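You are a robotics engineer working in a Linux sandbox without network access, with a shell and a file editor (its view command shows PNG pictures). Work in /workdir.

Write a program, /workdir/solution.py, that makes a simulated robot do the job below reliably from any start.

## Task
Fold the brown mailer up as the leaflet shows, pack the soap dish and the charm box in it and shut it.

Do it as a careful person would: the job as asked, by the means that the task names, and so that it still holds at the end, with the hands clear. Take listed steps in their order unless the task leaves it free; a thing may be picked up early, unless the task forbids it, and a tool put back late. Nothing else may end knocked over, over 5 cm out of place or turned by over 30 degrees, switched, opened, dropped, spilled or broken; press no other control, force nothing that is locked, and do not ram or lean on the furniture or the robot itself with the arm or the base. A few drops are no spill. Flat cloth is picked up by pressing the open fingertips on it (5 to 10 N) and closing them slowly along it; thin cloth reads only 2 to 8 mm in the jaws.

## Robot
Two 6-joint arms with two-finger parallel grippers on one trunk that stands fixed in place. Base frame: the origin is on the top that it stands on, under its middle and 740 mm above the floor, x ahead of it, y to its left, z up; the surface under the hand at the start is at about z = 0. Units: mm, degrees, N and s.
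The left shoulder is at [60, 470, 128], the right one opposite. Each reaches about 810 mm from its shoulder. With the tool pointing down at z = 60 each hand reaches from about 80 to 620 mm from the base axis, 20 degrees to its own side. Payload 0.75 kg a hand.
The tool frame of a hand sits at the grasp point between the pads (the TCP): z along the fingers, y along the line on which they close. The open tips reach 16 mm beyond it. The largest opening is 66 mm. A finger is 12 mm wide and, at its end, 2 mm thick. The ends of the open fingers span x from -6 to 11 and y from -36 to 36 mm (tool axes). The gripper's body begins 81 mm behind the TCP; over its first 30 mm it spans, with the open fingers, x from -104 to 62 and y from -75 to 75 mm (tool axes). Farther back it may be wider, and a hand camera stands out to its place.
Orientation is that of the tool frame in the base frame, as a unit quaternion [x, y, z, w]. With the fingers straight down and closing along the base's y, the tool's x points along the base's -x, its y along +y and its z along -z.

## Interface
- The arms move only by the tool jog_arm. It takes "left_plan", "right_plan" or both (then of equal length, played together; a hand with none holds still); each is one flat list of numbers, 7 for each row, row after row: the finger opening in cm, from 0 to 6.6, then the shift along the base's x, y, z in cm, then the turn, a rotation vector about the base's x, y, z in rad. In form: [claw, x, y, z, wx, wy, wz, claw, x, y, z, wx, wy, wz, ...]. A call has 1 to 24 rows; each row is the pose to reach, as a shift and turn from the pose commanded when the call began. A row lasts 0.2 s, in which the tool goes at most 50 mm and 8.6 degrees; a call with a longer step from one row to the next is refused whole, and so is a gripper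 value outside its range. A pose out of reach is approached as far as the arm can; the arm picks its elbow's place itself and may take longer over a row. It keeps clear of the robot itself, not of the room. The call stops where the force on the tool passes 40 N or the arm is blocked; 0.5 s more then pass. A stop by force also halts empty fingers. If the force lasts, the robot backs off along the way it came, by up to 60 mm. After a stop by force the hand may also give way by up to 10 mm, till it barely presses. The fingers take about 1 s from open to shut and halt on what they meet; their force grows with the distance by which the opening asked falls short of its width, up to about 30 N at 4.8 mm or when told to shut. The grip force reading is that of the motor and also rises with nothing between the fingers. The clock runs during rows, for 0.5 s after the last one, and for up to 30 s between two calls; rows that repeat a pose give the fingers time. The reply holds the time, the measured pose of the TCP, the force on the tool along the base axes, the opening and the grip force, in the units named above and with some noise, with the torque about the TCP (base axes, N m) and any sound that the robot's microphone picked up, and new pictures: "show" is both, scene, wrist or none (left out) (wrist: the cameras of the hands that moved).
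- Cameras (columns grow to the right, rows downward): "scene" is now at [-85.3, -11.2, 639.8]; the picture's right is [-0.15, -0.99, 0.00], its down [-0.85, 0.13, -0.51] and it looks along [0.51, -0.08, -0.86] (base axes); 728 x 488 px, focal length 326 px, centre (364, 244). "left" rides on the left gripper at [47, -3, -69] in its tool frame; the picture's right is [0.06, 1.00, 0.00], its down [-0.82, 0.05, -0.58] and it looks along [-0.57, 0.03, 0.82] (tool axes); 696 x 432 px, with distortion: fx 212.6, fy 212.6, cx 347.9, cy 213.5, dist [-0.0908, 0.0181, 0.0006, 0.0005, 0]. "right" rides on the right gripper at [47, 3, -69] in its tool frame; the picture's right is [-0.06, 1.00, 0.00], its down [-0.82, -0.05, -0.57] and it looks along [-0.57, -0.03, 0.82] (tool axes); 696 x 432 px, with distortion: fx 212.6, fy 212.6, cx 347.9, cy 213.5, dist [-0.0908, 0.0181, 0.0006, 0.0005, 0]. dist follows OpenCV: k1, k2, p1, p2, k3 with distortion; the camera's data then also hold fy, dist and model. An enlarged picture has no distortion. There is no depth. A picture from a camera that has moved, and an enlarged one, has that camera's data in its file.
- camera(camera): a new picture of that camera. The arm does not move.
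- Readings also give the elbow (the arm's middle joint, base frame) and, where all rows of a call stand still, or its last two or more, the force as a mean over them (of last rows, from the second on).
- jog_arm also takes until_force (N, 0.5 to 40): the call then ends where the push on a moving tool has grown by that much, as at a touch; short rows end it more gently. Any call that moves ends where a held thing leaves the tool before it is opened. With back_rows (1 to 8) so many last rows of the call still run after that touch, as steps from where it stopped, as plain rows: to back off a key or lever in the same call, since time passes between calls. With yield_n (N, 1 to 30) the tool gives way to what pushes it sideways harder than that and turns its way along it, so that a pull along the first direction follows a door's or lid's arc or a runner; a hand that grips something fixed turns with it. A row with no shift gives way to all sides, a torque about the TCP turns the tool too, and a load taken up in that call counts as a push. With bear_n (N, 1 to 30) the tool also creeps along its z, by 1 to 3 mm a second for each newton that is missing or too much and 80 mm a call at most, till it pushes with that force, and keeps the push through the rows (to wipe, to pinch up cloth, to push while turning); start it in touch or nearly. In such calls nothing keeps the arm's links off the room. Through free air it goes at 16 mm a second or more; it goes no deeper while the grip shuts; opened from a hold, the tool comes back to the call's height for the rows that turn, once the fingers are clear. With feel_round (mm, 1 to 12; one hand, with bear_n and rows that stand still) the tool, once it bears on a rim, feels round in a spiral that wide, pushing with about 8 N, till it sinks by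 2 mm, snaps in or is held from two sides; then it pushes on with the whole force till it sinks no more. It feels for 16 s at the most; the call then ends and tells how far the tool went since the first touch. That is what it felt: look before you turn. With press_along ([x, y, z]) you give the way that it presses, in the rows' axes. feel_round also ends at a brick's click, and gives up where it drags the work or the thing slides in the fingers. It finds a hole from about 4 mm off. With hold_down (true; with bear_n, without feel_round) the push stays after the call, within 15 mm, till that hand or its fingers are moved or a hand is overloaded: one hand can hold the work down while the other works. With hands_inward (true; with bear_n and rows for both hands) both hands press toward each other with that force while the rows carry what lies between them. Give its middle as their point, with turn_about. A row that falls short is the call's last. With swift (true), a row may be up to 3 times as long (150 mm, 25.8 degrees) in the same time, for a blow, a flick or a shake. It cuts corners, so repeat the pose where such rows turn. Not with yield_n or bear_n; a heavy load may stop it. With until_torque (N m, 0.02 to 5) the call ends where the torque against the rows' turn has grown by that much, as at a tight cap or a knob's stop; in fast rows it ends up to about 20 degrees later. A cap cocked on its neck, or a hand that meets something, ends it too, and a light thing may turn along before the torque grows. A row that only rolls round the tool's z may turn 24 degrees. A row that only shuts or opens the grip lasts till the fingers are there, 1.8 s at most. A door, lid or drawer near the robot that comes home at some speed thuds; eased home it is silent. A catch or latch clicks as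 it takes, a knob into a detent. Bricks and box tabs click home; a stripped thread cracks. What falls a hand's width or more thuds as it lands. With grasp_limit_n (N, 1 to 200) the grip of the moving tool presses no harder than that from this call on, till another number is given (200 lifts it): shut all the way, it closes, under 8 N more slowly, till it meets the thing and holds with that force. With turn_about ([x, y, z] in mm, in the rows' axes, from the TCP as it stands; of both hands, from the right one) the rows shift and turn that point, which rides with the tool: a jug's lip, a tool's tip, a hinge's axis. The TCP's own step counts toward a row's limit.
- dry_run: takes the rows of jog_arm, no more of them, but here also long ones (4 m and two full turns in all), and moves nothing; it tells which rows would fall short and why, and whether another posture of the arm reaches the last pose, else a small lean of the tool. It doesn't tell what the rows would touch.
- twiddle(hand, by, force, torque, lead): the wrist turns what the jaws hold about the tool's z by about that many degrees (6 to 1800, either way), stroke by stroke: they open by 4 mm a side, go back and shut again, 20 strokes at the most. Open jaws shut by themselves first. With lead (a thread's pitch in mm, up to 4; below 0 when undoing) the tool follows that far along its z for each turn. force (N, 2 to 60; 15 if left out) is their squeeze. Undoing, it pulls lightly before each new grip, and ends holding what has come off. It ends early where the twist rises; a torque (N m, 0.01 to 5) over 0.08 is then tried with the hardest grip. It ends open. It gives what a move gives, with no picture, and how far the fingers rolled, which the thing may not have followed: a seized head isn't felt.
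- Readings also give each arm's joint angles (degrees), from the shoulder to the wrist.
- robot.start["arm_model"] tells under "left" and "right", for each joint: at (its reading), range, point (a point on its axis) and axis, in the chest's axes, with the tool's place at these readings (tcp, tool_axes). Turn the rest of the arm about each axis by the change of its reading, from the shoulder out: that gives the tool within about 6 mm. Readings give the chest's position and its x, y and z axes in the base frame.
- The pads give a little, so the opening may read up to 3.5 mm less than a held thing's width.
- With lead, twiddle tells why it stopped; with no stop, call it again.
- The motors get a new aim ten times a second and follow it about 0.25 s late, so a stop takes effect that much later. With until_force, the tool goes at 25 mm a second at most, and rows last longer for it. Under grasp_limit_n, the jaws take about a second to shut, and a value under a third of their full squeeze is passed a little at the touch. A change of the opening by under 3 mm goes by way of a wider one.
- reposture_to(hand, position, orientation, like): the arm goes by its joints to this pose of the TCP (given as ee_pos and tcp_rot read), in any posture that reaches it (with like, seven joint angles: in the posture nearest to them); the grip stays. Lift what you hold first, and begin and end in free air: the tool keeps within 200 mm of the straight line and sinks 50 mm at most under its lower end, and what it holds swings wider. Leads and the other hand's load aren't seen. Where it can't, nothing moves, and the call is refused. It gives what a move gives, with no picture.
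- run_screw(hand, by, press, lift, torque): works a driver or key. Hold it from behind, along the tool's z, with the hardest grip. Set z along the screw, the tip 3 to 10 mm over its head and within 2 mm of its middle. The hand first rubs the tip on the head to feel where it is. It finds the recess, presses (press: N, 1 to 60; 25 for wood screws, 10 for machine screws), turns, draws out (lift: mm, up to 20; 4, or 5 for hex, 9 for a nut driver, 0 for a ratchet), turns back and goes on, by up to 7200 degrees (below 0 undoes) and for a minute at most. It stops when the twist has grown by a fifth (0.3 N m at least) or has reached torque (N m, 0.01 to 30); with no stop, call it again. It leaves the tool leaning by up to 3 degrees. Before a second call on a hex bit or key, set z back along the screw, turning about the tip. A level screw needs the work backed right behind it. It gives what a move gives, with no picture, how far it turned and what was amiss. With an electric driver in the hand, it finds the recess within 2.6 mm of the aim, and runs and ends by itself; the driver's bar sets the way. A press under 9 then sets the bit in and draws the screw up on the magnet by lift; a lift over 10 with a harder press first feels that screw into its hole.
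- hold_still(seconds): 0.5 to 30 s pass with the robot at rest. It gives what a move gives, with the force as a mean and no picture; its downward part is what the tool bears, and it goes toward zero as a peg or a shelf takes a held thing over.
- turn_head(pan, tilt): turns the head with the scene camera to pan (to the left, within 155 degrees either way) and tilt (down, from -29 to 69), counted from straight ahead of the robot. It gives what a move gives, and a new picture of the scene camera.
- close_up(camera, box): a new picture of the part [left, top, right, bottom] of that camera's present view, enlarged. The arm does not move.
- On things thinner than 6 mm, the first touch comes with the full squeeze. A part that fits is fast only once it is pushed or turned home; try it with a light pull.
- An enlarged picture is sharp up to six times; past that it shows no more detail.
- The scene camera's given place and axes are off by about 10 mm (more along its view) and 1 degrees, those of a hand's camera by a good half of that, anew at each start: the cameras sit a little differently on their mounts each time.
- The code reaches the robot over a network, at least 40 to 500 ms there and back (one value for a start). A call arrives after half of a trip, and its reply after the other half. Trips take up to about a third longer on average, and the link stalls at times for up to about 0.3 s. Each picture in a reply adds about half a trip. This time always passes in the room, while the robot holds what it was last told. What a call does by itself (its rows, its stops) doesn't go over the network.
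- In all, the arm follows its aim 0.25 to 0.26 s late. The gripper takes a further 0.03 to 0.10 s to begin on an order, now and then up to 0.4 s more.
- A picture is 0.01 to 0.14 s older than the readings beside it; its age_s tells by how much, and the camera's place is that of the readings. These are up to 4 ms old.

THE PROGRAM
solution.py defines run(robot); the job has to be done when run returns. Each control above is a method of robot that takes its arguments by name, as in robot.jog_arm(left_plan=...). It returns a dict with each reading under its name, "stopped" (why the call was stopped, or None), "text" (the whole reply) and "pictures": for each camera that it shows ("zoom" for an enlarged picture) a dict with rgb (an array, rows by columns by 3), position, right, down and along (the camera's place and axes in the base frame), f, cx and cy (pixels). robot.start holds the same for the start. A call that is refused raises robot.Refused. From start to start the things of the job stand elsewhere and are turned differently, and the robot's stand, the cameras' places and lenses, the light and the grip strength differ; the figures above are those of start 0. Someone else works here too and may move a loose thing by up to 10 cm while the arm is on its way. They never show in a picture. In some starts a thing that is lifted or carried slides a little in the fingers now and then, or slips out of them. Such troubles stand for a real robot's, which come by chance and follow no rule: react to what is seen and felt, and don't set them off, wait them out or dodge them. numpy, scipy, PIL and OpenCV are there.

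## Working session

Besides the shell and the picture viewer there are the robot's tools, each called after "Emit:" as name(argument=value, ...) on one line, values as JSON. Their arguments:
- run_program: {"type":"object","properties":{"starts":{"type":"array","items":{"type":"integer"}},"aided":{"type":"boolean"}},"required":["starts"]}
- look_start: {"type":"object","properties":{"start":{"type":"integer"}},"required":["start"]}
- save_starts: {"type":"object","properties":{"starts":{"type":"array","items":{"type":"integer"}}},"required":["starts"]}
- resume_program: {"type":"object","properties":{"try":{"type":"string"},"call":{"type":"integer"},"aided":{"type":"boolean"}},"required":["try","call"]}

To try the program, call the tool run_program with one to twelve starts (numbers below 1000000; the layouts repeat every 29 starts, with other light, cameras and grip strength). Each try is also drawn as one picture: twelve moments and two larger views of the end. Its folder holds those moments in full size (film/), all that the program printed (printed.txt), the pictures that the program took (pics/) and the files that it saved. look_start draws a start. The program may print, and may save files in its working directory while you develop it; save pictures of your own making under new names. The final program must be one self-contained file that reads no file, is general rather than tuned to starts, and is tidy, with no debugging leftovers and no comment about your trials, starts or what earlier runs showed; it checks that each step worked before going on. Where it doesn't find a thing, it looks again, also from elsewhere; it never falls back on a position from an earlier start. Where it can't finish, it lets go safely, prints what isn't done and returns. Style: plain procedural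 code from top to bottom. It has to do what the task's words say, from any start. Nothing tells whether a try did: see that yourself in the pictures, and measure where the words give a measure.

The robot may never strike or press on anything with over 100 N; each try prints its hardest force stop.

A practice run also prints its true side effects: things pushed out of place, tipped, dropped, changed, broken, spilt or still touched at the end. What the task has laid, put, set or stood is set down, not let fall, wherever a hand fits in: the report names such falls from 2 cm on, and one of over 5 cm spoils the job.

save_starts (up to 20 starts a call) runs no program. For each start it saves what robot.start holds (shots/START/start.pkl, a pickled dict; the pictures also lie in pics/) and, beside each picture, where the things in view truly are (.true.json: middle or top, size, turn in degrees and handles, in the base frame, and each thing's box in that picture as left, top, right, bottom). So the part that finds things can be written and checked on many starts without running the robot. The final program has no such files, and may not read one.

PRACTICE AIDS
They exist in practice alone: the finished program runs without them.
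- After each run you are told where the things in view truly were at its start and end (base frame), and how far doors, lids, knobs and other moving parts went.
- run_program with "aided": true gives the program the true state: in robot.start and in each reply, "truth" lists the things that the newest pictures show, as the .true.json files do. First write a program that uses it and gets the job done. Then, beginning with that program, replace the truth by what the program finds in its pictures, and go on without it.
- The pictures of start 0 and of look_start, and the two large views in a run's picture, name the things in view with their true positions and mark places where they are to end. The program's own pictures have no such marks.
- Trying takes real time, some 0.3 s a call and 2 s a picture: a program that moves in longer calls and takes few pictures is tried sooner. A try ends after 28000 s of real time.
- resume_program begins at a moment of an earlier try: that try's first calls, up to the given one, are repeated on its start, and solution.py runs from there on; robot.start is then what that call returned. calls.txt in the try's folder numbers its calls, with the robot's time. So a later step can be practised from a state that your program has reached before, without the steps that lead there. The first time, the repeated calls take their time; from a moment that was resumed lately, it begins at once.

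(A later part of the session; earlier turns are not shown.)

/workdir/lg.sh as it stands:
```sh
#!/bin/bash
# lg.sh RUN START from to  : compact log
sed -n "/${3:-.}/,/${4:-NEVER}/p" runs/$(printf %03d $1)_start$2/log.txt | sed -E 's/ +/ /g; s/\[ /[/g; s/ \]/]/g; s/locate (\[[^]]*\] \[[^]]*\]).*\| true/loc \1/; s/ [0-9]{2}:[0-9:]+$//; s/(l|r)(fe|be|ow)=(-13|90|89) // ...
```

```bash
cd /workdir && cat dev.py tl.py; W=230 ./lg.sh 79 1 | head -70
```

```text
import pickle,time
LOG=open('log.txt','w',buffering=1)
def note(*a): print(*a,file=LOG)
np.set_printoptions(precision=1,suppress=True,linewidth=200)
PICS=2
class Wrap:
    def __init__(s,robot,n): s.r=robot;s.start=robot.start;s.Refused=robot.Refused;s.n=n;s.states={}
    def __getattr__(s,k):
        def f(**kw):
            s.n+=1
            return getattr(s.r,k)(**kw)
        return f
def mark(tag=''):
    w=S['robot'];w.states[w.n]=pickle.dumps({a:({x:y for x,y in b.items() if x!='pictures'} if a=='last' else b) for a,b in S.items() if a not in('robot','sights')})
    pickle.dump(w.states,open('states.pkl','wb'));note('MARK',w.n,tag,'t',S['last']['time'],time.strftime('%H:%M:%S'))
def begin(robot):
    w=Wrap(robot,RESUME[0] if RESUME else 0)
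    if RESUME: S.update(pickle.loads(RESUME[1]));S['robot']=w;[S[h]['aim'].setdefault('shut',0) for h in HANDS]
    return w
def extra(r):
    note('   |',' | '.join(l for l in r['text'].split('\n') if not l.startswith(('left_','right_','time','chest','head','truth','left j','right j','stops so')))[:400])
def A(r=None):
    r=r or S['robot'].camera(camera='scene');r={'truth':r.get('truth') or []};o={t['name'][13:]:t['now'] for t in r.get('truth',[]) if 'now' in t}
    for t in r.get('truth',[]):
        if t['name']=='brown mailer lid': o['Z']=t['centre'][2]
    m=[(*map(int,t['centre']),t['yaw'],t['tilt']) for t in r.get('truth',[]) if t['name']=='brown mailer']
    return ' '.join(''.join(w[0] for w in k.split())+('g' if 'wing' in k else '')+'=%.0f'%v for k,v in sorted(o.items()) if abs(v)>1.5)+' '+str(m)
def st(tag='',look=0):
    note(' ',S['robot'].n,tag,*[f"{h[0]}{fingertip(h)} F{force(h).round().astype(int)}w{S['last'][h+'_width']:.0f}" for h in HANDS if fingertip(h)[0]<185 or fingertip(h)[2]<90],A(None if look>=PICS else S['last']))
def err(h): return side_axes(h).T@miss(h)
def show_q(h,**k): print('   q',h,joints_for(h,{**S[h]['aim'],**aim(h,**k)}))
def zoom(P=(0,0,30),w=200):
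    c=S['robot'].camera(camera='scene')['pictures']['scene'];u,v=project(c,view_of(c),S['centre']+turn(z=S['yaw'])@P)[0]
    return S['robot'].close_up(camera='scene',box=[int(u-w/2),int(v-w*.4),int(u+w/2),int(v+w*.4)])
_command=command
WARN={}
def command(hand,aim):
    q0=S[hand]['q'];r=_command(hand,aim);q=S[hand]['q'];w=[]
    if q[4]<11: w.append('singular')
    if not(-102<q[1]<68 and 6<q[2]<174 and abs(q[3])<165 and q[4]<123 and abs(q[5])<168): w.append('limit')
    if abs(q-q0).max()>25: w.append('jump')
    if w:
        key=(hand,tuple(w),tuple(np.round(aim['at']/40)))
        if key not in WARN: WARN[key]=1;note('   WARN',hand,w,q.round(0),'at',side_axes(hand).T@(aim['at']-S['centre']))
    return r
def report(pose,angles,loose):
    t=[t for t in S['last'].get('truth',[]) if t['name']=='brown mailer']
    note('   locate',pose,pose-pose_now(),' '.join(f"{''.join(map(str,k))}={v:.0f}" for k,v in angles.items() if v),'| true',A(S['last']))
    n=S['robot'].n
    pickle.dump(dict(sights=[{k:(np.uint8(v) if k in('card','valid') else v) for k,v in s.items() if isinstance(k,str)} for s in S['sights']],pose=pose_now(),angles=S['angles'],loose=dict(loose),fit=(pose,angles),truth=A(S['last'])),open(f'loc{n}.pkl','wb'))
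# offline tracker check: python3 tl.py RUN [call...]
import sys,glob,pickle,time
exec(''.join(open(f).read()+'\n\n' for f in sorted(glob.glob('[a-c]_*.py'))))
np.set_printoptions(precision=1,suppress=True,linewidth=200)
d=glob.glob(f'runs/{int(sys.argv[1]):03d}_*')[0];rows=[]
for f in sorted(glob.glob(d+'/loc*.pkl'),key=lambda f:int(f.split('loc')[1][:-4])):
    if sys.argv[2:] and f.split('loc')[1][:-4] not in sys.argv[2:]: continue
    L=pickle.load(open(f,'rb'))
    for s in L['sights']:
        for k in('card','valid'): s[k]=np.float32(s[k])
    t=time.time();pose,ang=fit_mailer(L['sights'],L['pose'],L['angles'],L['loose'])
    print(f.split('/')[-1],pose,' '.join(f"{''.join(map(str,k))}={v:.0f}" for k,v in ang.items() if v),'|',L['truth'],'%.1fs'%(time.time()-t))
    row=[]
    for s in L['sights']:
        m=shadow(s,pose,faces(ang),1);im=np.dstack([m,s['card'],s['card']])*(.4+.6*s['valid'][...,None])+.15*s['valid'][...,None]
        row.append(np.uint8(np.clip(im,0,1)*255)[:432,:696])
    row[0]=cv2.resize(row[0][70:286,174:522],(696,432),interpolation=cv2.INTER_NEAREST)
    rows.append(np.hstack(row))
im=np.vstack(rows[-4:]);cv2.imwrite('v/a.png',cv2.resize(im,None,fx=.7,fy=.7,interpolation=cv2.INTER_AREA)[...,::-1])
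[205.2 22.6 91.6] {'left': (array([-0.6, -0.5, -0.2, -3.7, -2.1, 0.2, 8.5, 3.9, -2.2, 1. , 2.2, 16.1, -0.1, -0.1, -0.1]), np.float64(0.9688167449807774)), 'right': (array([-1.6, 0. , 0.1, -0.3, -2.2, 0.7, -18.7, 0.4, 0.4, -7.3, -1
MARK 21 surveyed t 32.0
edge 377.0
MARK 25 room t 40.0
 27 down l[128.4 -6.1 1.8] F[5 0 15]w0 r[132.9 -5. 3.5] F[1 0 3]w0 [(202, 26, 2, 93.0, 0)]
 28 slid l[124.8 -8.2 3.] F[2 5 10]w0 r[135.2 -11. 3.4] F[1 3 2]w0 [(300, 7, 2, 84.0, 0)]
 loc [308.2 0.6 83.1] [-21.8 0.6 -6.9] [(300, 9, 2, 85.0, 0)]
 35 down l[127.5 -8.9 3.1] F[5 2 15]w0 r[133.3 -3.3 4.5] F[0 -1 1]w0 [(300, 9, 2, 85.0, 0)]
 36 slid l[125.4 -8. 2.8] F[-1 2 8]w0 r[134.1 -9.9 3.4] F[1 3 3]w0 [(307, 8, 2, 86.0, 0)]
 loc [315.6 1. 84.2] [-14.4 1. -5.8] [(307, 9, 2, 86.0, 0)]
 43 down l[126.7 -9.7 2.8] F[4 2 17]w0 r[133. -4.5 3.3] F[1 0 6]w0 [(307, 9, 2, 86.0, 0)]
 44 slid l[127.3 -10.9 3.3] F[-1 -1 7]w0 r[133.5 -9.1 3.2] F[2 3 3]w0 [(315, 10, 2, 88.0, 0)]
 loc [322.9 1.8 87.1] [-7.1 1.8 -2.9] [(315, 11, 2, 89.0, 0)]
 51 down l[129.2 -7.8 3.2] F[5 2 14]w0 r[135.2 -3.9 3.2] F[0 0 4]w0 [(315, 10, 2, 89.0, 0)]
 52 slid l[128.9 -8.7 2.8] F[1 1 7]w0 r[134.5 -8.2 3.4] F[1 2 1]w0 [(319, 9, 2, 90.0, 0)]
 loc [326.6 0.3 88.2] [-3.4 0.3 -1.8] [(318, 9, 2, 90.0, 0)]
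 63 edge l[48.3 -114.7 -5.] F[-1 -7 0]w51 r[31.6 -13.2 4.6] F[-4 0 20]w0 fw=-2 [(318, 8, 2, 90.0, 0)]
 64 arc l[53.7 -97.8 26.9] F[-2 -8 -2]w51 r[31.7 -9. 4.6] F[1 2 22]w0 fw=30 [(311, 7, 2, 94.0, 0)]
 65 stood l[56.1 -67.7 39.7] F[-2 -6 -1]w36 r[31.8 -8.5 4.5] F[-1 1 21]w0 fw=65 [(310, 7, 2, 94.0, 0)]
 66 grip l[53.3 -63.7 42.8] F[4 6 1]w3 r[32.5 -9.6 4.4] F[-1 1 22]w0 fw=72 [(312, 7, 2, 93.0, 0)]
MARK 67 front gripped t 109.9
 68 over l[48.8 -26. 32.6] F[1 3 8]w2 r[170.6 22.7 106.1] F[-2 0 0]w0 fw=135 [(319, 6, 2, 90.0, 0)]
 70 pressed l[48.5 -22.4 27.6] F[-1 1 5]w2 r[64.6 -19.6 33.7] F[-2 -8 20]w0 fw=143 lfe=-11 rfe=-11 [(319, 6, 2, 90.0, 0)]
 71 dwelt l[48.5 -19.5 23.6] F[-2 1 2]w3 r[64.3 -15.9 29.9] F[-2 -8 19]w0 fw=149 lfe=-28 rfe=-28 [(318, 6, 2, 90.0, 0)]
 73 open l[51.8 -51.8 41.8] F[2 2 0]w36 fw=88 [(318, 10, 2, 89.0, 0)]
 loc [326.6 1.2 87.7] [0. 0.9 -0.5] fw=88 [(318, 10, 2, 89.0, 0)]
MARK 78 the front wall t 140.1
 82 grip r[36.8 -56.4 36.7] F[0 -1 4]w2 fw=88 [(318, 10, 2, 89.0, 0)]
 83 tipped r[39.9 -51.1 67.] F[-2 -1 0]w2 fw=89 [(317, 8, 27, 90.0, 7)]
 87 under l[120. 179.7 3.4] F[2 0 0]w60 r[40. -49.8 67.5] F[-1 -1 0]w2 Z=12 fw=89 [(316, 8, 28, 90.0, 7)]
 90 set down l[114.3 179.8 2.9] F[2 0 0]w60 r[38.5 -56.9 86.5] F[0 0 -2]w30 Z=12 fw=88 rlwg=2 [(317, 8, 3, 90.0, 2)]
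 93 scooped l[95.4 180. 21.6] F[5 1 0]w30 r[27.3 171.4 5.3] F[-4 0 15]w0 rlwg=44 [(317, 6, 2, 91.0, 0)]
 94 grip l[91.1 179.4 24.] F[-7 -1 3]w2 r[27.3 171.4 5.3] F[-3 0 15]w0 rlwg=49 [(317, 6, 2, 91.0, 0)]
MARK 97 gripped t 185.8
 98 (15, 50, 8, 0) l[95.1 171.4 54.7] F[-6 -4 -5]w3 r[74. -6.1 5.1] F[-1 1 19]w0 Z=23 bw=6 fw=88 lbe=5 low=6 rlwg=43 tf=-6 [(319, 8, 11, 89.0, 6)]
 99 (35, 45, 25, 0) l[98. 159. 85.] F[-2 5 -6]w6 r[72.9 -7.6 7.5] F[-2 0 19]w0 Z=41 bw=8 fw=88 lbe=13 lfe=-14 low=15 l=2 rlwg=35 tf=-28 [(324, 7, 24, 86.0, 15)]
 100 (60, 36, 42, 0) l[100.8 105.3 114.3] F[4 4 -1]w2 r[73.4 -7.2 4.7] F[-1 -1 16]w0 Z=95 bw=43 fw=88 lfe=-14 low=4 l=16 rlwg=34 tf=-8 [(322, 9, 8, 88.0, 4)]
 101 (80, 25, 50, 2) l[104.7 65.4 122.6] F[6 5 2]w2 r[74. -7.4 4.2] F[0 -1 17]w0 Z=115 bw=69 fw=88 lbe=-2 lfe=-14 low=3 l=12 rlwg=24 [(322, 8, 5, 88.0, 3)]
 102 (97, 15, 55, 8) l[111.3 32.4 113.2] F[8 4 4]w2 r[74.2 -7.6 3.5] F[-1 -1 15]w0 Z=115 bw=88 fw=88 lfe=-14 l=12 rlwg=14 [(322, 8, 2, 88.0, 0)]
 104 115 l[106.6 3.1 108.7] F[2 2 3]w2 r[165.6 -7.7 75.4] F[-1 -1 -2]w0 Z=108 lfe=-14 l=14 [(329, 2, 2, 87.0, 0)]
 105 135 l[104.5 -27.1 94.3] F[3 1 5]w2 r[165.8 -7.5 75.4] F[-1 -1 -2]w0 lfe=-14 rlwg=-20 [(332, 3, 2, 89.0, 0)]
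MARK 105 back over t 200.6
 108 pressed l[103.3 -41.2 81.8] F[3 1 5]w2 r[70. 20.7 24.4] F[1 4 15]w0 Z=67 bw=141 lbe=-7 lfe=-14 l=8 rbe=-6 rlwg=-26 [(332, 3, 2, 90.0, 0)]
 109 dwelt l[102.9 -42.6 79.4] F[1 0 2]w2 r[70.2 19.6 22.6] F[-1 5 12]w0 Z=64 bw=144 lbe=-18 lfe=-14 l=5 rbe=-18 rlwg=-27 [(331, 3, 2, 90.0, 0)]
 111 back l[107.2 37.6 116.9] F[-1 -1 0]w2 Z=115 lbe=-6 l=7 rbe=-6 rlwg=-9 tf=-8 [(323, 4, 2, 88.0, 1)]
 113 free l[162. 50.9 155.4] F[-2 0 1]w30 Z=115 lbe=-6 l=7 rbe=-6 tf=-8 [(324, 4, 2, 88.0, 0)]
 loc [435.1 11.8 121.5] [108.5 10.6 33.8] lbe=-6 rbe=-6 [(324, 4, 2, 88.0, 0)]
MARK 118 the back wall t 234.4
 120 down l[133.5 -8.3 3.5] F[0 -1 3]w0 r[130.3 -3.3 -5.8] F[0 6 0]w0 Z=115 bw=86 fw=87 l=7 rbe=-6 [(324, 4, 2, 88.0, 0)]
 | stopped in row 16 (right hand): the force on the tool passed its limit at 40 N (the readings are from after the stop); the commanded pose is now the measured one
HITCH the back wall a hand was stopped
 loc [431. 17.1 127.9] [101. 17.1 37.9] lbe=-6 lfe=-10 rbe=-6 [(294, 11, 2, 87.0, 0)]
MARK 127 the back wall t 250.7
 WARN right ['limit'] [32. 69. 11. 26. 105. -4.] at [144. -8. 41.5]
 WARN right ['limit'] [33. 71. 11. 25. 102. -3.] at [128. -8. 13.]
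 | right hand out of reach, approached as far as the arm can: row 11 (row 11: the arm is stretched; short by 5.0 mm and 2.0 degrees)
 WARN right ['limit'] [31. 68. 11. 26. 105. 1.] at [147.3 11.1 45.2]
 129 down l[130.8 -6. 3.2] F[5 0 8]w0 r[126.1 9.1 -7.] F[1 -2 0]w0 Z=115 bw=80 fw=88 lfe=-10 l=6 rbe=-6 [(296, 7, 2, 86.0, 0)]
 | stopped in row 16 (right hand): the force on the tool passed its limit at 40 N (the readings are from after the stop); the commanded pose is now the measured one
HITCH the back wall a hand was stopped
 loc [430.6 15.8 127.9] [100.6 15.8 37.9] lbe=-6 lfe=-10 rbe=-6 [(285, 18, 2, 89.0, 0)]
MARK 136 the back wall t 269.7
 | right hand out of reach, approached as far as the arm can: row 12 (row 12: the arm is stretched; short by 10.0 mm and 3.0 degrees)
 138 down l[129.9 -7.5 3.2] F[6 0 13]w0 r[123.5 11.3 -11.9] F[-1 -1 1]w0 Z=114 bw=79 fw=88 lfe=-10 l=6 rbe=-6 [(289, 12, 2, 88.0, 0)]
 | stopped in row 16 (right hand): the force on the tool passed its limit at 40 N (the readings are from after the stop); the commanded pose is now the measured one
HITCH the back wall a hand was stopped
 loc [432.3 14.6 126.1] [102.3 14.6 36.1] lbe=-6 lfe=-10 rbe=-6 rfe=-14 [(279, 23, 2, 90.0, 0)]
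MARK 145 the back wall t 288.9
 145 trouble r[158.4 188.2 121.3] F[-1 2 0]w0 lbe=-6 lfe=-10 rbe=-6 rfe=-14 [(279, 23, 2, 90.0, 0)]
 148 end r[176.3 187.6 186.4] F[0 0 -2]w22 lbe=-6 lfe=-10 rbe=-6 rfe=-14 [(279, 23, 2, 90.0, 0)]
```

```bash
cd /workdir && cat c_find.py c_wares.py d_zmain.py; cat b_vision.py
```

```text
# ---------------------------------------------------------------- finding the blank, and the arms' errors

def picture_of(camera):
    """A new picture, with the camera's colour cast taken out."""
    picture = S['robot'].camera(camera=camera)['pictures'][camera]
    gains = S.setdefault(camera + ' gains', grey_gains(picture['rgb']))
    return {**picture, 'rgb': picture['rgb'] * gains}


def from_above(picture, view, image, z, middle, cells, cell):
    """An image of the picture's size, laid on the level z: rows run along y and columns along x."""
    x, y = np.meshgrid(*[m + (np.arange(cells) - cells // 2) * cell for m in middle])
    points = np.c_[x.ravel(), y.ravel(), np.full(x.size, z)]
    pixels = np.float32(project(picture, view, points))
    local = (points - view[0]) @ view[1]
    pixels[np.hypot(local[:, 0], local[:, 1]) > 2 * local[:, 2]] = -9
    return cv2.remap(image, pixels.reshape(cells, cells, 2), None, cv2.INTER_LINEAR)


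def rough_pose(picture, view, middle, reach, yaws):
    """The pose, within reach of middle, at which the blank best covers the brown of a picture."""
    half, cell = 75, 4.
    cells = 2 * (half + int(reach / cell)) + 1
    brown = np.float32(card_mask(picture['rgb']))
    seen = from_above(picture, view, brown - (picture['rgb'].min(2) > 90) * (1 - brown), CARD, middle, cells, cell)
    grid = np.dstack(np.meshgrid(*[(np.arange(2 * half + 1) - half) * cell] * 2))
    best = (-np.inf,)
    for yaw in yaws:
        off = off_outline(grid @ turn(z=yaw)[:2, :2])
        match = cv2.matchTemplate(seen, np.float32((off < 0) * 2. - (off < 30)), cv2.TM_CCORR)
        row, column = np.unravel_index(match.argmax(), match.shape)
        best = max(best, (match.max(), *(middle + (np.array([column, row]) - len(match) // 2) * cell), yaw))
    return np.array(best[1:])


def edge_rays(picture, view, pose, within):
    """Rays to those edges of card that lie near the blank's outline."""
    directions = rays(picture, card_edges(picture['rgb']))
    near = abs(off_outline(to_mailer(on_level(view, directions, CARD), pose)[:, :2])) < within
    return directions[near][::max(1, near.sum() // 300)]


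def blank_in(picture):
    """The flat blank's pose and the scene camera's error, or None."""
    view = view_of(picture)
    rough = rough_pose(picture, view, np.array([170., 0.]), 260, range(-180, 180, 3))
    directions = edge_rays(picture, view, rough, 20)
    if len(directions) < 150:
        return None

    def misses(x):
        return outline_misses(directions, nudged(view, x), rough + x[6:])
    x = robust_fit(misses, np.zeros(9), np.array([8, 8, 14, 1, 1, 1, 30, 30, 10.]), (20, 10, 5, 3, 2))
    return (rough + x[6:], x[:6]) if np.mean(abs(misses(x)) < 4) > .6 else None


def seat_of(hand):
    """Where the hand's camera is said to sit, in the tool's frame."""
    start = S['robot'].start
    p, R = np.array(start[hand + '_ee_pos']), Rotation.from_quat(start[hand + '_tcp_rot']).as_matrix()
    place, axes = view_of(start['pictures'][hand])
    return R.T @ (place - p), R.T @ axes


def joints_in(hand, picture):
    """Joint angles at which a hand's picture was taken."""
    (place, axes), seat = view_of(picture), S[hand]['seat']
    return inverse(hand, place - axes @ seat[1].T @ seat[0], axes @ seat[1].T)


def hand_view(hand, q, errors):
    (p, R), seat = true_pose(hand, q, errors), nudged(S[hand]['seat'], errors[9:])
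    return p + R @ seat[0], R @ seat[1]


def look(camera):
    """A new picture, and where its camera truly is."""
    picture = picture_of(camera)
    if camera == 'scene':
        return picture, nudged(view_of(picture), S['scene error'])
    return picture, hand_view(camera, joints_in(camera, picture), S[camera]['errors'])


def tip_marks(pictures):
    """For both open fingers, the column of the tip's innermost corner and the row of its topmost one."""
    bright = cv2.resize(np.max([p['rgb'].max(2) for p in pictures], 0)[140:230], None, fx=4, fy=4)
    dark = cv2.morphologyEx(np.uint8(bright < .58 * np.median(bright[:, 1240:1540])), cv2.MORPH_OPEN, np.ones((3, 3)))
    marks = []
    for first, inner in ((920, np.max), (1400, np.min)):
        rows, columns = np.nonzero(dark[:, first:first + 460])
        marks += [(inner(columns) + first - 1.5) / 4, (rows.min() - 1.5) / 4 + 140] if len(rows) else [np.nan] * 2
    return np.array(marks)


def arm_errors(hand, pictures, pose):
    """Fit an arm's errors to its camera's pictures of the flat blank and of its own fingertips."""
    spread = np.array([2., 2, 2, 2, 2, 3, 20, 20, 2, 4, 4, 4, .7, .7, .7])
    corners = np.array([TIP + [x, y, 0.] for y in (-34., 34.) for x in (-4.9, 4.9)])
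    marks, views, errors = tip_marks(pictures), [], np.zeros(15)

    def misses(x):
        tips = project(pictures[0], nudged(S[hand]['seat'], x[9:]), corners)[range(4), [0, 1, 0, 1]] - marks
        tips = np.nan_to_num([(tips[0] + tips[2]) / 2, tips[1], tips[3]])
        return np.concatenate([np.repeat(tips, 50)]
                              + [outline_misses(d, hand_view(hand, q, x), pose) for q, d in views])
    for picture in pictures:
        q = joints_in(hand, picture)
        views.append((q, edge_rays(picture, hand_view(hand, q, errors), pose, 15 if views else 60)))
        errors = robust_fit(misses, errors, spread, (20, 8) if views[1:] else (120, 60, 30, 15, 8))
    errors = robust_fit(misses, errors, spread, (5, 3))
    return errors, np.mean(abs(misses(errors)) < 6)


def set_frame(pose):
    S['centre'], S['yaw'] = np.array([pose[0], pose[1], 0.]), pose[2]


def pose_now():
    return np.array([*S['centre'][:2], S['yaw']])


def find_blank():
    """Find the flat blank with the scene camera, turning the head if need be."""
    for pan, tilt in ((0, 66), (-20, 66), (20, 66), (0, 52)):
        S['robot'].turn_head(pan=pan, tilt=tilt)
        picture = picture_of('scene')
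        found = blank_in(picture)
        if found:
            return picture, found[0]
    raise Trouble('the flat mailer was not found')


def survey():
    """Find the blank, and learn from pictures of it how far the arms and cameras are off."""
    set_frame((210., 0., 90.))
    move({hand: [aim(hand, (220, 0, 200), (0, 0), 0, 66, 0)] for hand in HANDS}, step=40)
    for _ in range(3):
        scene, pose = find_blank()
        set_frame((210., np.clip(pose[1], -70, 70), 90.))
        pictures = {hand: [] for hand in HANDS}
        for at, lean, mount in (((200, 0, 190), (0, 0), 0), ((150, 60, 90), (25, 0), -70), ((130, 80, 65), (20, 25), 0),
                                ((150, 0, 110), (10, 0), 0), ((130, -70, 80), (10, -10), 70),
                                ((115, 0, 60), (40, 0), 0)):
            move({hand: [aim(hand, at, lean, mount)] for hand in HANDS}, step=40, wait=2)
            for hand in HANDS:
                pictures[hand].append(picture_of(hand))
        fits = {hand: arm_errors(hand, pictures[hand], pose) for hand in HANDS}
        note(pose, fits)
        if min(share for _, share in fits.values()) > .75:
            break
        move({hand: [aim(hand, (220, 0, 200), (0, 0), 0)] for hand in HANDS}, step=40)
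    else:
        raise Trouble('the hand cameras could not be matched to the mailer')
    shift = np.r_[np.mean([errors[6:8] for errors, _ in fits.values()], 0), 0.]
    for hand in HANDS:
        S[hand]['errors'] = fits[hand][0] - np.r_[np.zeros(6), shift, np.zeros(6)]
        adopt(hand)
    view, error = view_of(scene), blank_in(scene)[1]
    S['scene error'] = error - np.r_[shift @ view[1], 0., 0., 0.]
    set_frame(pose - shift)


def prepare(robot):
    S.update(robot=robot, last=robot.start, clicks=0, angles=dict.fromkeys(PANELS, 0.))
    for hand in HANDS:
        S[hand] = dict(errors=np.zeros(15), seat=seat_of(hand), sag=SAG)
        resync(hand)
        S[hand]['sent'] = reading(hand)[0] + [0., 0., 7.4], DOWN


def table_edge():
    """How far ahead the table reaches."""
    picture, view = look('scene')
    level = from_above(picture, view, picture['rgb'].max(2), 0., (350., 0.), 151, 3.)
    light = np.percentile(level, 70, axis=0)
    drop = light[:-4] - np.maximum(light[4:], np.roll(light, -14)[:-4])
    k = np.argmax(np.convolve(drop[:-12], [1, 1, 1], 'same'))
    return 350. + 3 * (k + 2 - 75) if drop[k] > 25 and light[k + 4] < 135 else np.inf
# ---------------------------------------------------------------- finding the two things

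WARES = {'soap dish': np.array([90., 56.]), 'charm box': np.array([85., 50.])}
TOPS = {'soap dish': 4., 'charm box': 17.}                 # the height at which a finger meets their middles


def ware_mask(name, rgb):
    """Pixels of the dish's blue, or of the box's pink."""
    r, g, b = np.moveaxis(cv2.GaussianBlur(np.float32(rgb), (0, 0), .7), 2, 0)
    if name == 'soap dish':
        return (b > 1.3 * r + 8) & (g > .95 * r) & (b > 1.2 * g)
    return (r > 1.12 * g + 6) & (b - g > -.25 * (r - g)) & (r > b + 8)


def ware_in(name, picture, view, z=0.):
    """Middle (x, y) and direction of the length of a thing that lies flat at height z, or None."""
    mask = cv2.morphologyEx(np.uint8(ware_mask(name, picture['rgb'])), cv2.MORPH_CLOSE, np.ones((7, 7)))
    found = []
    for contour in cv2.findContours(mask, cv2.RETR_EXTERNAL, cv2.CHAIN_APPROX_NONE)[0]:
        if len(contour) < 30:
            continue
        points = on_level(view, rays(picture, contour), z + 11)[:, :2]
        middle, size, yaw = cv2.minAreaRect(np.float32(points))
        off = abs(np.sort(size)[::-1] - WARES[name] - 5).max()
        if off < 17 and -150 < middle[0] < 430 and abs(middle[1]) < 580:
            found.append((off, *middle, yaw + 90 * (size[0] < size[1])))
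    return np.array(min(found)[1:]) if found else None
# ---------------------------------------------------------------- the job

def run(robot):
    robot = begin(robot)
    prepare(robot)
    try:
        survey()
        mark('surveyed')
        fold_mailer()
        pack()
        shut_mailer()
        print('The mailer is folded, packed and shut.')
    except (Trouble, Hitch) as trouble:
        st('trouble', 2)
        let_go()
        print(f'The job is not done: {trouble}.')
    st('end', 2)
# ---------------------------------------------------------------- pictures

CARD = 3.
EAR = [(85., 60.), (133., 60.), (137.6, 64.5), (137.6, 98.3), (112.5, 111.8), (87., 113.6)]
SIDE = [(85., 58.2), (148.3, 58.2), (149.3, 53.8), (211.5, 50.4), (211.5, 40.5), (214.6, 38.5), (214.6, 20.8),
        (211.5, 18.8)]
LID = [(85., 116.), (78., 116.), (78., 118.7), (86., 119.8), (93.5, 123.5), (102., 130.3), (110., 139.), (119., 151.5),
       (127., 164.8), (127., 201.), (78., 218.), (78., 224.5), (72.5, 227.), (72.5, 257.5), (70., 267.5),
       (62.5, 275.), (52.5, 277.5), (0., 277.5)]
HALF = ([(0., -105.), (6., -106.5), (9.5, -110.), (11., -116.), (85., -116.)] + [(x, -y) for x, y in EAR[::-1] + SIDE]
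        + SIDE[::-1] + EAR + LID)
SLOT = np.array([(79.5, 17.9), (84.3, 17.9), (84.3, 41.5), (79.5, 41.5)])


def outline_lines():
    """Points along the flat blank's edges, and the outward normal at each."""
    shapes = [np.array(HALF + [(-x, y) for x, y in HALF[-2:0:-1]])]
    shapes += [(SLOT * [a, b])[::-a * b] for a in (1, -1) for b in (1, -1)]
    points, normals = [], []
    for shape in shapes:
        for a, b in zip(shape, np.roll(shape, -1, 0)):
            count = int(np.linalg.norm(b - a) * 2) + 1
            points += list(np.linspace(a, b, 2 * count + 1)[1::2])
            normals += [np.array([b[1] - a[1], a[0] - b[0]]) / np.linalg.norm(b - a)] * count
    return cKDTree(points), np.array(normals)


OUTLINE, NORMALS = outline_lines()
NEAREST = OUTLINE.query(np.mgrid[-400:400, -400:400].transpose(1, 2, 0))[1]


def off_outline(points):
    """Signed distance of points in the mailer's frame from the flat blank's outline; negative inside."""
    cell = np.clip(np.rint(points).astype(int) + 400, 0, 799)
    k = NEAREST[cell[..., 0], cell[..., 1]]
    gap = points - OUTLINE.data[k]
    across, whole = np.sum(gap * NORMALS[k], -1), np.linalg.norm(gap, axis=-1)
    return np.where(whole > abs(across) + 1.5, np.sign(across) * whole, across)


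def view_of(picture):
    """Place and axes (right, down, along) that a picture's camera is said to have."""
    axes = np.array([picture['right'], picture['down'], picture['along']], float).T
    return np.array(picture['position'], float), Rotation.from_matrix(axes).as_matrix()


def lens(picture):
    K = np.array([[picture['f'], 0, picture['cx']], [0, picture.get('fy', picture['f']), picture['cy']], [0, 0, 1.]])
    return K, np.array(picture.get('dist', np.zeros(5)), float)


def rays(picture, pixels):
    """Directions, in the camera's axes, in which pixels look."""
    flat = cv2.undistortPoints(np.array(pixels, float).reshape(-1, 1, 2), *lens(picture)).reshape(-1, 2)
    return np.c_[flat, np.ones(len(flat))]


def project(picture, view, points):
    local = (np.reshape(points, (-1, 3)) - view[0]) @ view[1]
    local[:, 2] = np.maximum(local[:, 2], 1.)
    return cv2.projectPoints(local, np.zeros(3), np.zeros(3), *lens(picture))[0].reshape(-1, 2)


def on_level(view, directions, z):
    """Where rays meet the level plane at height z."""
    d = directions @ view[1].T
    return view[0] + d * ((z - view[0][2]) / np.minimum(d[:, 2], -.02))[:, None]


def grey_gains(rgb):
    """Gains that turn the table, the coolest of the large light areas, into a middle grey."""
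    light = cv2.blur(rgb, (5, 5)).reshape(-1, 3).astype(float)
    light = light[light.min(1) > .65 * np.percentile(light.min(1), 90)]
    order = np.argsort(light[:, 0] / light[:, 2])
    return np.float32(165 / np.median(light[order[len(order) // 10:len(order) * 2 // 5]], 0))


def card_mask(rgb):
    """Pixels of the colour of brown card."""
    r, g, b = np.moveaxis(cv2.GaussianBlur(rgb.astype(np.float32), (0, 0), .8), 2, 0)
    return (r - b > .19 * r) & (r > 70) & (g - b > .35 * (r - b)) & (g - b < .85 * (r - b))


def card_edges(rgb):
    """Points on the edges of brown card, to a part of a pixel, but none along the robot's dark parts."""
    warm = cv2.GaussianBlur(rgb[..., 0].astype(np.float32) - rgb[..., 2], (0, 0), .9)
    gx, gy = cv2.Scharr(warm, cv2.CV_32F, 1, 0) / 32, cv2.Scharr(warm, cv2.CV_32F, 0, 1) / 32
    size = np.hypot(gx, gy)
    dark = cv2.morphologyEx(np.uint8(rgb.max(2) < 80), cv2.MORPH_OPEN, np.ones((7, 7)))
    v, u = np.nonzero((size > 5) & (cv2.dilate(dark, np.ones((9, 9))) == 0))
    at, inward = np.c_[u, v], np.c_[gx[v, u], gy[v, u]] / size[v, u, None]

    def sample(image, k):
        return map_coordinates(image, (at + k * inward).T[::-1], order=1)
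    before, peak, after = sample(size, -1), size[v, u], sample(size, 1)
    card = np.float32(card_mask(rgb))
    keep = (peak >= before) & (peak > after) & (sample(card, 2.5) > .9) & (sample(card, -2.5) < .6)
    shift = (after - before) / np.maximum(4 * peak - 2 * before - 2 * after, 1e-6)
    return (at + shift[:, None] * inward)[keep]


def to_mailer(points, pose):
    """Base-frame points in the frame of a mailer that lies at pose (x, y, yaw)."""
    return (points - [pose[0], pose[1], 0.]) @ turn(z=pose[2])


def nudged(view, change):
    """A camera's view shifted (mm) and turned (degrees) along its own axes."""
    return view[0] + view[1] @ change[:3], view[1] @ turn(*change[3:6])


def outline_misses(directions, view, pose):
    """How far the edge points are seen from the blank's outline, as angles in thousandths."""
    points = on_level(view, directions, CARD)
    reach = np.linalg.norm(points - view[0], axis=1)
    return 1000 * off_outline(to_mailer(points, pose)[:, :2]) / reach * np.sqrt(np.minimum(view[0][2] / reach * 1.5, 1))


def robust_fit(misses, start, spread, scales):
    """Least squares that ignores misses far over the scale, with a prior of this spread about zero."""
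    x = np.array(start, float)
    for scale in scales:
        for _ in range(4):
            r = misses(x)
            J = np.array([misses(x + 1e-7 * s * e) - r for s, e in zip(spread, np.eye(len(x)))]).T / 1e-7
            w = 1 / (1 + (r / scale) ** 2) ** 2 / scale ** 2 / 4
            H = (J.T * w) @ J + np.eye(len(x))
            x -= spread * np.linalg.solve(H, (J.T * w) @ r + x / spread)
    return x
```

```bash
cd /workdir && for s in 10 15 19; do echo "=== $s"; W=170 ./lg.sh 79 $s 'edge ' | grep -v -E ' (down|slid) l' | head -42; done
```

```text
=== 10
edge 359.0
 seen soap dish [53.2 221.5 116.4] [53.1 222.4 116.2]
 28 drag l[214.9 171.5 8.4] F[0 0 13]w0 Z=2 [(189, -24, 2, 78.0, 0)]
 seen charm box [140. -285.4 19.1] [140.2 -285.6 18.9]
 37 drag r[266.4 -5.9 17.4] F[1 1 16]w0 [(189, -24, 2, 78.0, 0)]
MARK 47 room t 81.8
 loc [304.5 -0.5 88.8] [-7.5 -0.5 -1.2] [(312, -5, 2, 88.0, 0)]
 loc [313.2 1.7 89.4] [1.2 1.7 -0.6] [(320, -3, 2, 88.0, 0)]
 69 edge l[47.4 -114.3 -5.4] F[-4 -8 -1]w51 r[30.1 -13. 4.] F[-3 -1 23]w0 [(321, -2, 2, 88.0, 0)]
 70 arc l[51.9 -100.5 25.5] F[-3 -11 -2]w51 r[29.5 -10.3 4.1] F[0 2 26]w0 fw=30 [(317, -2, 2, 91.0, 0)]
 71 stood l[52.4 -73.2 40.2] F[-3 -7 0]w36 r[29.5 -10.1 4.1] F[-1 1 25]w0 fw=64 [(316, -2, 2, 91.0, 0)]
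 72 grip l[52.2 -65.3 42.9] F[5 6 2]w3 r[29.6 -10.3 4.1] F[-1 2 26]w0 fw=72 [(316, -2, 2, 91.0, 0)]
MARK 73 front gripped t 136.0
 74 over l[47.5 -27.7 32.7] F[0 1 4]w3 r[170.8 22.2 99.4] F[-2 0 0]w0 fw=135 [(322, -3, 2, 89.0, 0)]
 76 pressed l[45. -21.9 28.] F[-1 2 5]w2 r[63.8 -21.1 28.4] F[-4 -9 19]w0 fw=143 lfe=-10 rfe=-10 [(318, -5, 2, 86.0, 0)]
 77 dwelt l[44.9 -19.2 24.9] F[-2 1 3]w3 r[64.1 -17.8 25.8] F[-3 -9 18]w0 fw=147 lfe=-25 rfe=-25 [(317, -5, 2, 85.0, 0)]
 79 open l[49.5 -55.7 43.3] F[1 2 1]w36 fw=88 lfe=-11 rfe=-11 [(324, 0, 2, 88.0, 0)]
 loc [316.3 5.1 88.6] [3. 3.4 -0.8] fw=88 lfe=-11 rfe=-11 [(324, 0, 2, 88.0, 0)]
MARK 84 the front wall t 166.0
 loc [322. 1.8 89.6] [-2. 1.8 -0.4] fw=87 lfe=-11 rfe=-11 [(329, -3, 2, 89.0, 0)]
 98 grip r[34.7 -57.7 37.4] F[1 0 3]w2 fw=88 lfe=-11 rfe=-11 [(328, -3, 2, 89.0, 0)]
 99 tipped r[38.9 -51.8 70.3] F[-2 -2 -1]w2 fw=89 lfe=-11 rfe=-11 [(327, -6, 30, 89.0, 7)]
 103 under l[120.1 177.7 2.2] F[4 1 2]w59 r[39.4 -51.3 70.7] F[-1 -1 0]w2 Z=13 fw=89 lfe=-11 rfe=-11 [(327, -6, 30, 89.0, 7)]
 109 scooped l[95.8 177.9 18.8] F[4 1 0]w30 r[24.7 171.2 6.] F[-2 -2 15]w0 rlwg=39 [(326, -8, 2, 90.0, 0)]
 110 grip l[88.8 177.8 23.4] F[-7 0 3]w2 r[24.7 171.2 5.9] F[-3 -2 16]w0 rlwg=49 [(326, -8, 2, 90.0, 0)]
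MARK 113 gripped t 223.8
 114 (15, 50, 8, 0) l[92.5 167.1 54.] F[-4 -3 -3]w2 r[70.9 -6.7 4.] F[-1 2 14]w0 Z=26 bw=8 fw=87 lbe=3 lfe=-11 low=4 l=3 rlwg=45 [(328, -7, 8, 88.0, 4)]
 115 (35, 45, 25, 0) l[93.6 147. 87.2] F[-2 2 -2]w2 r[70.4 -7. 4.7] F[-4 -2 12]w0 Z=59 bw=20 fw=87 lbe=5 lfe=-11 low=6 l=10 rlwg=40 [(330, -7, 11, 87.0, 6)]
 116 (60, 36, 42, 0) l[97. 103.3 114.1] F[3 4 0]w2 r[70.7 -7.3 3.9] F[-1 0 12]w0 Z=99 bw=50 fw=87 lfe=-11 low=4 l=9 rlwg=34 [(330, -7, 7, 87.0, 4)]
 117 (80, 25, 50, 2) l[102.3 62.4 119.2] F[1 4 0]w2 r[71.1 -7.6 3.4] F[-3 -1 12]w0 Z=115 bw=74 fw=87 lbe=-2 lfe=-11 low=2 l=7 rlwg=23 [(332, -7, 4, 86.0, 2)]
 118 (97, 15, 55, 8) l[107. 31.2 111.5] F[3 2 3]w2 r[71.5 -7.9 2.7] F[-2 -1 11]w0 Z=115 bw=92 fw=87 lfe=-11 l=7 rlwg=13 [(332, -7, 2, 86.0, 0)]
 120 115 l[105.7 2.1 104.5] F[1 2 3]w2 r[160.9 -9.6 74.3] F[-2 -2 -1]w0 Z=105 lfe=-11 l=7 rfe=-11 rlwg=-2 [(333, -8, 2, 85.0, 0)]
 121 135 l[103.3 -25. 88.9] F[1 2 2]w2 r[161.1 -9.5 74.3] F[-1 -2 -1]w0 lfe=-11 rfe=-11 rlwg=-20 [(337, -8, 2, 87.0, 0)]
MARK 121 back over t 238.5
 124 pressed l[101.3 -37.8 77.9] F[2 4 6]w2 r[65.2 17.7 28.8] F[-1 5 17]w0 Z=65 bw=142 lbe=-10 lfe=-11 l=7 rbe=-10 rfe=-11 rlwg=-27 [(337, -8, 2, 88.0, 0)]
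 125 dwelt l[100.9 -40.6 74.5] F[-1 2 1]w2 r[66. 15.8 25.7] F[-4 2 12]w0 Z=61 bw=148 lbe=-28 lfe=-11 rbe=-28 rfe=-11 rlwg=-28 [(337, -8, 2, 88.0, 0)]
 127 back l[104.3 34.4 116.5] F[-2 -2 0]w2 Z=115 l=2 rfe=-11 rlwg=-9 [(330, -8, 3, 87.0, 1)]
 129 free l[160.4 47.5 156.5] F[-2 -1 0]w30 Z=115 lfe=-11 rlwg=-3 [(331, -8, 2, 86.0, 0)]
 loc [430.4 12.8 124.7] [108.4 11. 35.1] lfe=-11 rfe=-11 rlwg=-3 [(331, -8, 2, 86.0, 0)]
MARK 134 the back wall t 272.3
 loc [401.6 33.9 119.9] [77.6 33.9 29.9] fw=88 lfe=-2 rbe=-12 rfe=-11 rlwg=-3 [(286, -2, 2, 79.0, 0)]
 loc [372.2 17.4 119.4] [48.2 17.4 29.4] fw=87 lfe=-2 rbe=-12 rfe=-11 rlwg=-3 [(261, -14, 2, 73.0, 0)]
=== 15
edge 365.0
MARK 31 room t 43.6
 loc [315.3 4.2 93.1] [-2.7 4.2 3.1] [(315, 3, 2, 93.0, 0)]
 loc [319.4 -1.4 91.] [1.4 -1.4 1.] [(319, -2, 2, 91.0, 0)]
 53 edge l[47.2 -111.7 -12.5] F[-2 -5 -1]w51 r[29.3 -16.5 6.] F[-3 -2 24]w0 [(321, 0, 2, 91.0, 0)]
 54 arc l[52.4 -98.8 17.2] F[-2 -9 -2]w51 r[27.9 -13.6 5.7] F[0 0 27]w0 fw=29 [(316, 1, 2, 94.0, 0)]
 55 stood l[54. -72.4 34.5] F[-2 -7 1]w37 r[27.8 -13.2 5.7] F[-1 0 27]w0 fw=64 [(316, 1, 2, 94.0, 0)]
 56 grip l[51. -65.1 37.4] F[6 7 4]w2 r[28.4 -13.8 5.7] F[0 0 28]w0 fw=74 [(317, 0, 2, 93.0, 0)]
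MARK 57 front gripped t 99.2
 58 over l[46. -30.6 27.6] F[1 0 6]w2 r[170. 15.9 103.2] F[-2 -1 0]w0 fw=136 [(320, -2, 2, 92.0, 0)]
 60 pressed l[43.5 -23.8 23.9] F[2 3 8]w2 r[64.6 -23.5 27.4] F[-4 -11 16]w0 fw=143 lfe=-11 rfe=-11 [(315, -4, 2, 90.0, 0)]
 61 dwelt l[43.3 -22. 21.8] F[1 4 4]w2 r[64.7 -21.3 25.1] F[-3 -9 19]w0 fw=147 lfe=-24 rfe=-24 [(315, -4, 2, 90.0, 0)]
 63 open l[48.2 -56.2 36.4] F[2 1 0]w36 fw=87 lfe=-10 rfe=-10 [(321, -1, 2, 91.0, 0)]
 loc [320.5 -0. 90.7] [1.1 1.3 -0.3] fw=87 lfe=-10 rfe=-10 [(321, -1, 2, 91.0, 0)]
MARK 68 the front wall t 129.2
 73 edge l[45. -109.3 -11.3] F[-3 -5 -2]w50 r[29. -17.3 5.7] F[-3 -2 25]w0 fw=92 lfe=-10 rfe=-10 [(321, 0, 2, 91.0, 0)]
 74 arc l[45.2 -86.3 20.6] F[-2 -3 -1]w50 r[28.5 -16.7 5.7] F[-2 -1 25]w0 fw=120 lfe=-10 rfe=-10 [(320, 0, 2, 91.0, 0)]
 75 stood l[47.5 -64.4 32.8] F[-2 -5 0]w36 r[28.5 -16.7 5.7] F[-1 -2 25]w0 fw=130 lfe=-10 rfe=-10 [(320, 0, 2, 91.0, 0)]
 76 grip l[47.1 -65.4 38.5] F[2 3 1]w0 r[28.6 -16.7 5.7] F[-2 -1 26]w0 fw=89 lfe=-10 rfe=-10 [(320, 0, 2, 91.0, 0)]
HITCH the front wall a flap could not be gripped
 loc [308.2 -0.6 93.6] [-12.3 -0.5 2.9] fw=87 lfe=-10 rfe=-10 [(308, -1, 2, 94.0, 0)]
MARK 82 the front wall t 164.0
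 loc [311.3 0.8 93.2] [-6.7 0.8 3.2] fw=87 lfe=-10 rfe=-10 [(312, 0, 2, 93.0, 0)]
 loc [312.5 -0.3 92.5] [-5.5 -0.3 2.5] fw=87 lfe=-10 rfe=-10 [(313, -1, 2, 92.0, 0)]
 104 edge l[46.7 -110.1 -12.5] F[-1 -5 -1]w50 r[28.9 -16.6 5.9] F[-5 -3 22]w0 fw=93 lfe=-10 rfe=-10 [(314, 1, 2, 93.0, 0)]
 105 arc l[46.7 -88.7 17.9] F[-1 -4 -1]w50 r[28.9 -15.3 5.8] F[-5 -1 24]w0 fw=118 lfe=-10 rfe=-10 [(312, 0, 2, 94.0, 0)]
 106 stood l[48.7 -64.6 31.3] F[-3 -3 0]w36 r[28.9 -15.3 5.8] F[-4 -2 23]w0 fw=131 lfe=-10 rfe=-10 [(312, 0, 2, 94.0, 0)]
 107 grip l[47.8 -65.4 36.] F[3 2 0]w0 r[28.9 -15.3 5.8] F[-4 -2 23]w0 fw=89 lfe=-10 rfe=-10 [(312, 0, 2, 94.0, 0)]
HITCH the front wall a flap could not be gripped
 loc [300.7 -2.1 95.1] [-11.8 -1.8 2.6] fw=87 lfe=-10 rfe=-10 [(301, -3, 2, 95.0, 0)]
MARK 113 the front wall t 220.2
 loc [314.9 -1.4 91.2] [-3.1 -1.4 1.2] fw=87 lfe=-10 rfe=-10 [(315, -2, 2, 91.0, 0)]
 126 edge l[46.5 -108.7 -11.3] F[-4 -6 -1]w49 r[28.6 -17.7 5.9] F[-4 -3 25]w0 fw=93 lfe=-10 rfe=-10 [(316, -1, 2, 91.0, 0)]
 127 arc l[43.6 -87.5 19.6] F[-2 -5 -1]w50 r[28.8 -16.9 5.7] F[-3 -1 25]w0 fw=119 lfe=-10 rfe=-10 [(315, -1, 2, 92.0, 0)]
 128 stood l[47. -65. 32.4] F[-3 -5 0]w35 r[28.8 -16.9 5.7] F[-2 -3 24]w0 fw=130 lfe=-10 rfe=-10 [(315, -1, 2, 92.0, 0)]
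 129 grip l[46.9 -66. 37.1] F[2 2 0]w0 r[28.8 -16.8 5.7] F[-2 -2 25]w0 fw=88 lfe=-10 rfe=-10 [(315, -1, 2, 92.0, 0)]
HITCH the front wall a flap could not be gripped
 loc [302.5 -3. 93.5] [-12.4 -1.6 2.3] fw=87 lfe=-10 rfe=-10 [(303, -4, 2, 93.0, 0)]
MARK 135 the front wall t 265.0
 135 trouble fw=87 lfe=-10 rfe=-10 [(303, -4, 2, 93.0, 0)]
 138 end fw=87 lfe=-10 rfe=-10 [(303, -4, 2, 93.0, 0)]
=== 19
edge 359.0
 seen soap dish [118. 197.8 176.2] [118.8 198.9 176.6]
 28 drag l[185. 167. 6.8] F[0 0 13]w0 Z=2 [(227, -28, 2, 72.0, 0)]
MARK 33 room t 62.9
 loc [311. 3.3 87.1] [-1. 3.3 -2.9] [(316, 4, 2, 87.0, 0)]
 47 edge l[45.3 -111.2 -11.4] F[-3 -8 -2]w50 r[30.7 -13.1 4.3] F[-3 -1 23]w0 [(317, 6, 2, 87.0, 0)]
 48 arc l[49.7 -97.1 20.8] F[-4 -9 -3]w51 r[29.9 -10.4 4.6] F[-1 2 24]w0 fw=33 [(313, 6, 2, 89.0, 0)]
 49 stood l[51.2 -72.5 33.3] F[-1 -7 0]w37 r[29.7 -10. 4.6] F[-1 1 24]w0 fw=64 [(312, 6, 2, 90.0, 0)]
 50 grip l[49.5 -65. 37.] F[5 6 1]w2 r[30.4 -10.7 4.5] F[0 0 24]w0 fw=73 [(313, 5, 2, 89.0, 0)]
MARK 51 front gripped t 105.8
 52 over l[45.9 -30.5 27.8] F[0 0 5]w2 r[172.6 20.9 99.7] F[-1 0 0]w0 fw=136 [(318, 4, 2, 88.0, 0)]
 54 pressed l[42.9 -23.6 24.1] F[2 3 8]w2 r[64.3 -20.9 26.8] F[-4 -10 16]w0 fw=143 lfe=-10 rfe=-10 [(312, 3, 2, 85.0, 0)]
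 55 dwelt l[42.6 -21.9 21.5] F[0 2 5]w2 r[64.8 -18.9 25.] F[-4 -9 18]w0 fw=146 lfe=-22 rfe=-22 [(311, 2, 2, 85.0, 0)]
 57 open l[47.6 -57.8 39.] F[1 2 1]w36 fw=87 lfe=-9 rfe=-9 [(321, 7, 2, 87.0, 0)]
 loc [315.4 6.7 87.1] [4.4 3.4 0.] fw=87 lfe=-9 rfe=-9 [(321, 7, 2, 87.0, 0)]
MARK 62 the front wall t 136.9
 loc [324.8 0.6 88.8] [0.8 0.6 -1.2] fw=87 lfe=-9 rfe=-9 [(330, 2, 2, 89.0, 0)]
 76 grip r[36.7 -58.7 38.7] F[-1 0 3]w2 fw=87 lfe=-9 rfe=-9 [(331, 1, 2, 89.0, 0)]
 77 tipped r[40.1 -51.1 72.9] F[-2 -2 -1]w2 fw=89 lfe=-9 rfe=-9 [(329, 0, 30, 89.0, 7)]
 80 under l[119.7 180.7 0.8] F[1 0 0]w60 r[40.1 -50.5 73.5] F[-2 -3 -2]w2 Z=13 fw=89 lfe=-9 rfe=-9 [(329, -1, 31, 89.0, 7)]
 86 scooped l[94.6 180.3 17.6] F[4 0 -1]w30 r[27.1 170.6 5.9] F[-2 -2 15]w0 rlwg=40 [(327, -2, 2, 90.0, 0)]
 87 grip l[88.4 180.3 21.6] F[-10 -1 1]w2 r[27.1 171. 5.7] F[-4 -1 12]w0 rlwg=48 [(327, -3, 2, 90.0, 0)]
MARK 90 gripped t 199.0
 91 (15, 50, 8, 0) l[90.5 171. 52.7] F[-6 -2 -3]w2 r[73.2 -5.9 4.7] F[-2 0 14]w0 Z=26 bw=8 fw=87 lbe=3 lfe=-9 low=4 l=3 rlwg=45 [(328, -1, 7, 89.0, 4)]
 92 (35, 45, 25, 0) l[92.1 150.1 86.] F[-1 2 -2]w2 r[72.8 -6.1 5.3] F[-4 -1 14]w0 Z=59 bw=20 fw=87 lbe=5 lfe=-9 low=6 l=10 rlwg=40 [(330, 0, 11, 88.0, 6)]
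 93 (60, 36, 42, 0) l[95.6 105.5 112.4] F[4 4 0]w2 r[73.5 -6.5 4.5] F[-1 0 12]w0 Z=99 bw=50 fw=87 lfe=-9 low=3 l=9 rlwg=35 [(330, -1, 6, 88.0, 3)]
 94 (80, 25, 50, 2) l[99.3 63. 119.9] F[4 4 1]w2 r[74.5 -7.3 4.4] F[1 1 14]w0 Z=116 bw=76 fw=87 lbe=-2 lfe=-9 low=2 l=6 rlwg=25 [(331, -2, 5, 88.0, 2)]
 95 (97, 15, 55, 8) l[104.9 32.2 110.8] F[5 3 3]w2 r[74.9 -7.4 3.8] F[-1 0 12]w0 Z=115 bw=94 fw=87 lfe=-9 l=6 rlwg=15 [(331, -2, 2, 88.0, 0)]
 97 115 l[101.3 2.8 104.8] F[1 1 2]w2 r[166.9 -7.9 78.8] F[-1 -1 -1]w0 Z=106 lfe=-9 l=8 rfe=-9 rlwg=-2 [(335, -7, 2, 86.0, 0)]
 98 135 l[98.5 -25.2 88.6] F[1 3 4]w2 r[167.1 -7.6 78.8] F[0 -1 0]w0 Z=82 lfe=-9 l=6 rfe=-9 rlwg=-19 [(337, -7, 2, 88.0, 0)]
MARK 98 back over t 214.9
 101 pressed l[96.9 -37.8 76.7] F[3 3 4]w2 r[65.8 20. 30.3] F[-2 4 16]w0 Z=65 bw=142 lbe=-9 lfe=-9 l=8 rbe=-9 rfe=-9 rlwg=-26 [(337, -7, 2, 88.0, 0)]
 102 dwelt l[96.4 -39.8 73.4] F[-1 2 0]w2 r[66.3 18.1 27.4] F[-4 2 12]w0 Z=62 bw=147 lbe=-24 lfe=-9 l=3 rbe=-24 rfe=-9 rlwg=-27 [(337, -7, 2, 88.0, 0)]
 104 back l[100.4 38.8 115.6] F[-1 -3 1]w2 Z=115 lbe=-11 l=2 rbe=-11 rfe=-9 rlwg=-8 [(326, -6, 3, 87.0, 1)]
 106 free l[155.4 52.7 155.3] F[-1 -1 1]w30 Z=115 lbe=-11 lfe=-9 rbe=-11 rlwg=-2 [(327, -5, 2, 86.0, 0)]
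 loc [429. 5.8 123.7] [104.2 5.2 34.8] lbe=-11 lfe=-9 rbe=-11 rfe=-9 rlwg=-2 [(327, -5, 2, 86.0, 0)]
MARK 111 the back wall t 249.8
 loc [398.1 22. 119.8] [74.1 22. 29.8] lbe=-11 rbe=-11 rfe=-9 rlwg=-2 [(285, 9, 2, 80.0, 0)]
 loc [383.4 21.2 119.5] [59.4 21.2 29.5] fw=87 rbe=-11 rfe=-9 rlwg=-2 [(269, 3, 2, 77.0, 0)]
 loc [385.8 18.2 118.8] [61.8 18.2 28.8] fw=87 rbe=-11 rfe=-9 rlwg=-2 [(266, -4, 2, 74.0, 0)]
 loc [388.2 7.9 120.7] [64.2 7.9 30.7] fw=87 rbe=-11 rfe=-9 rlwg=-2 [(263, -10, 2, 72.0, 0)]
 WARN right ['limit'] [43. 68. 11. 23. 97. -75.] at [35. -58.4 37.5]
```

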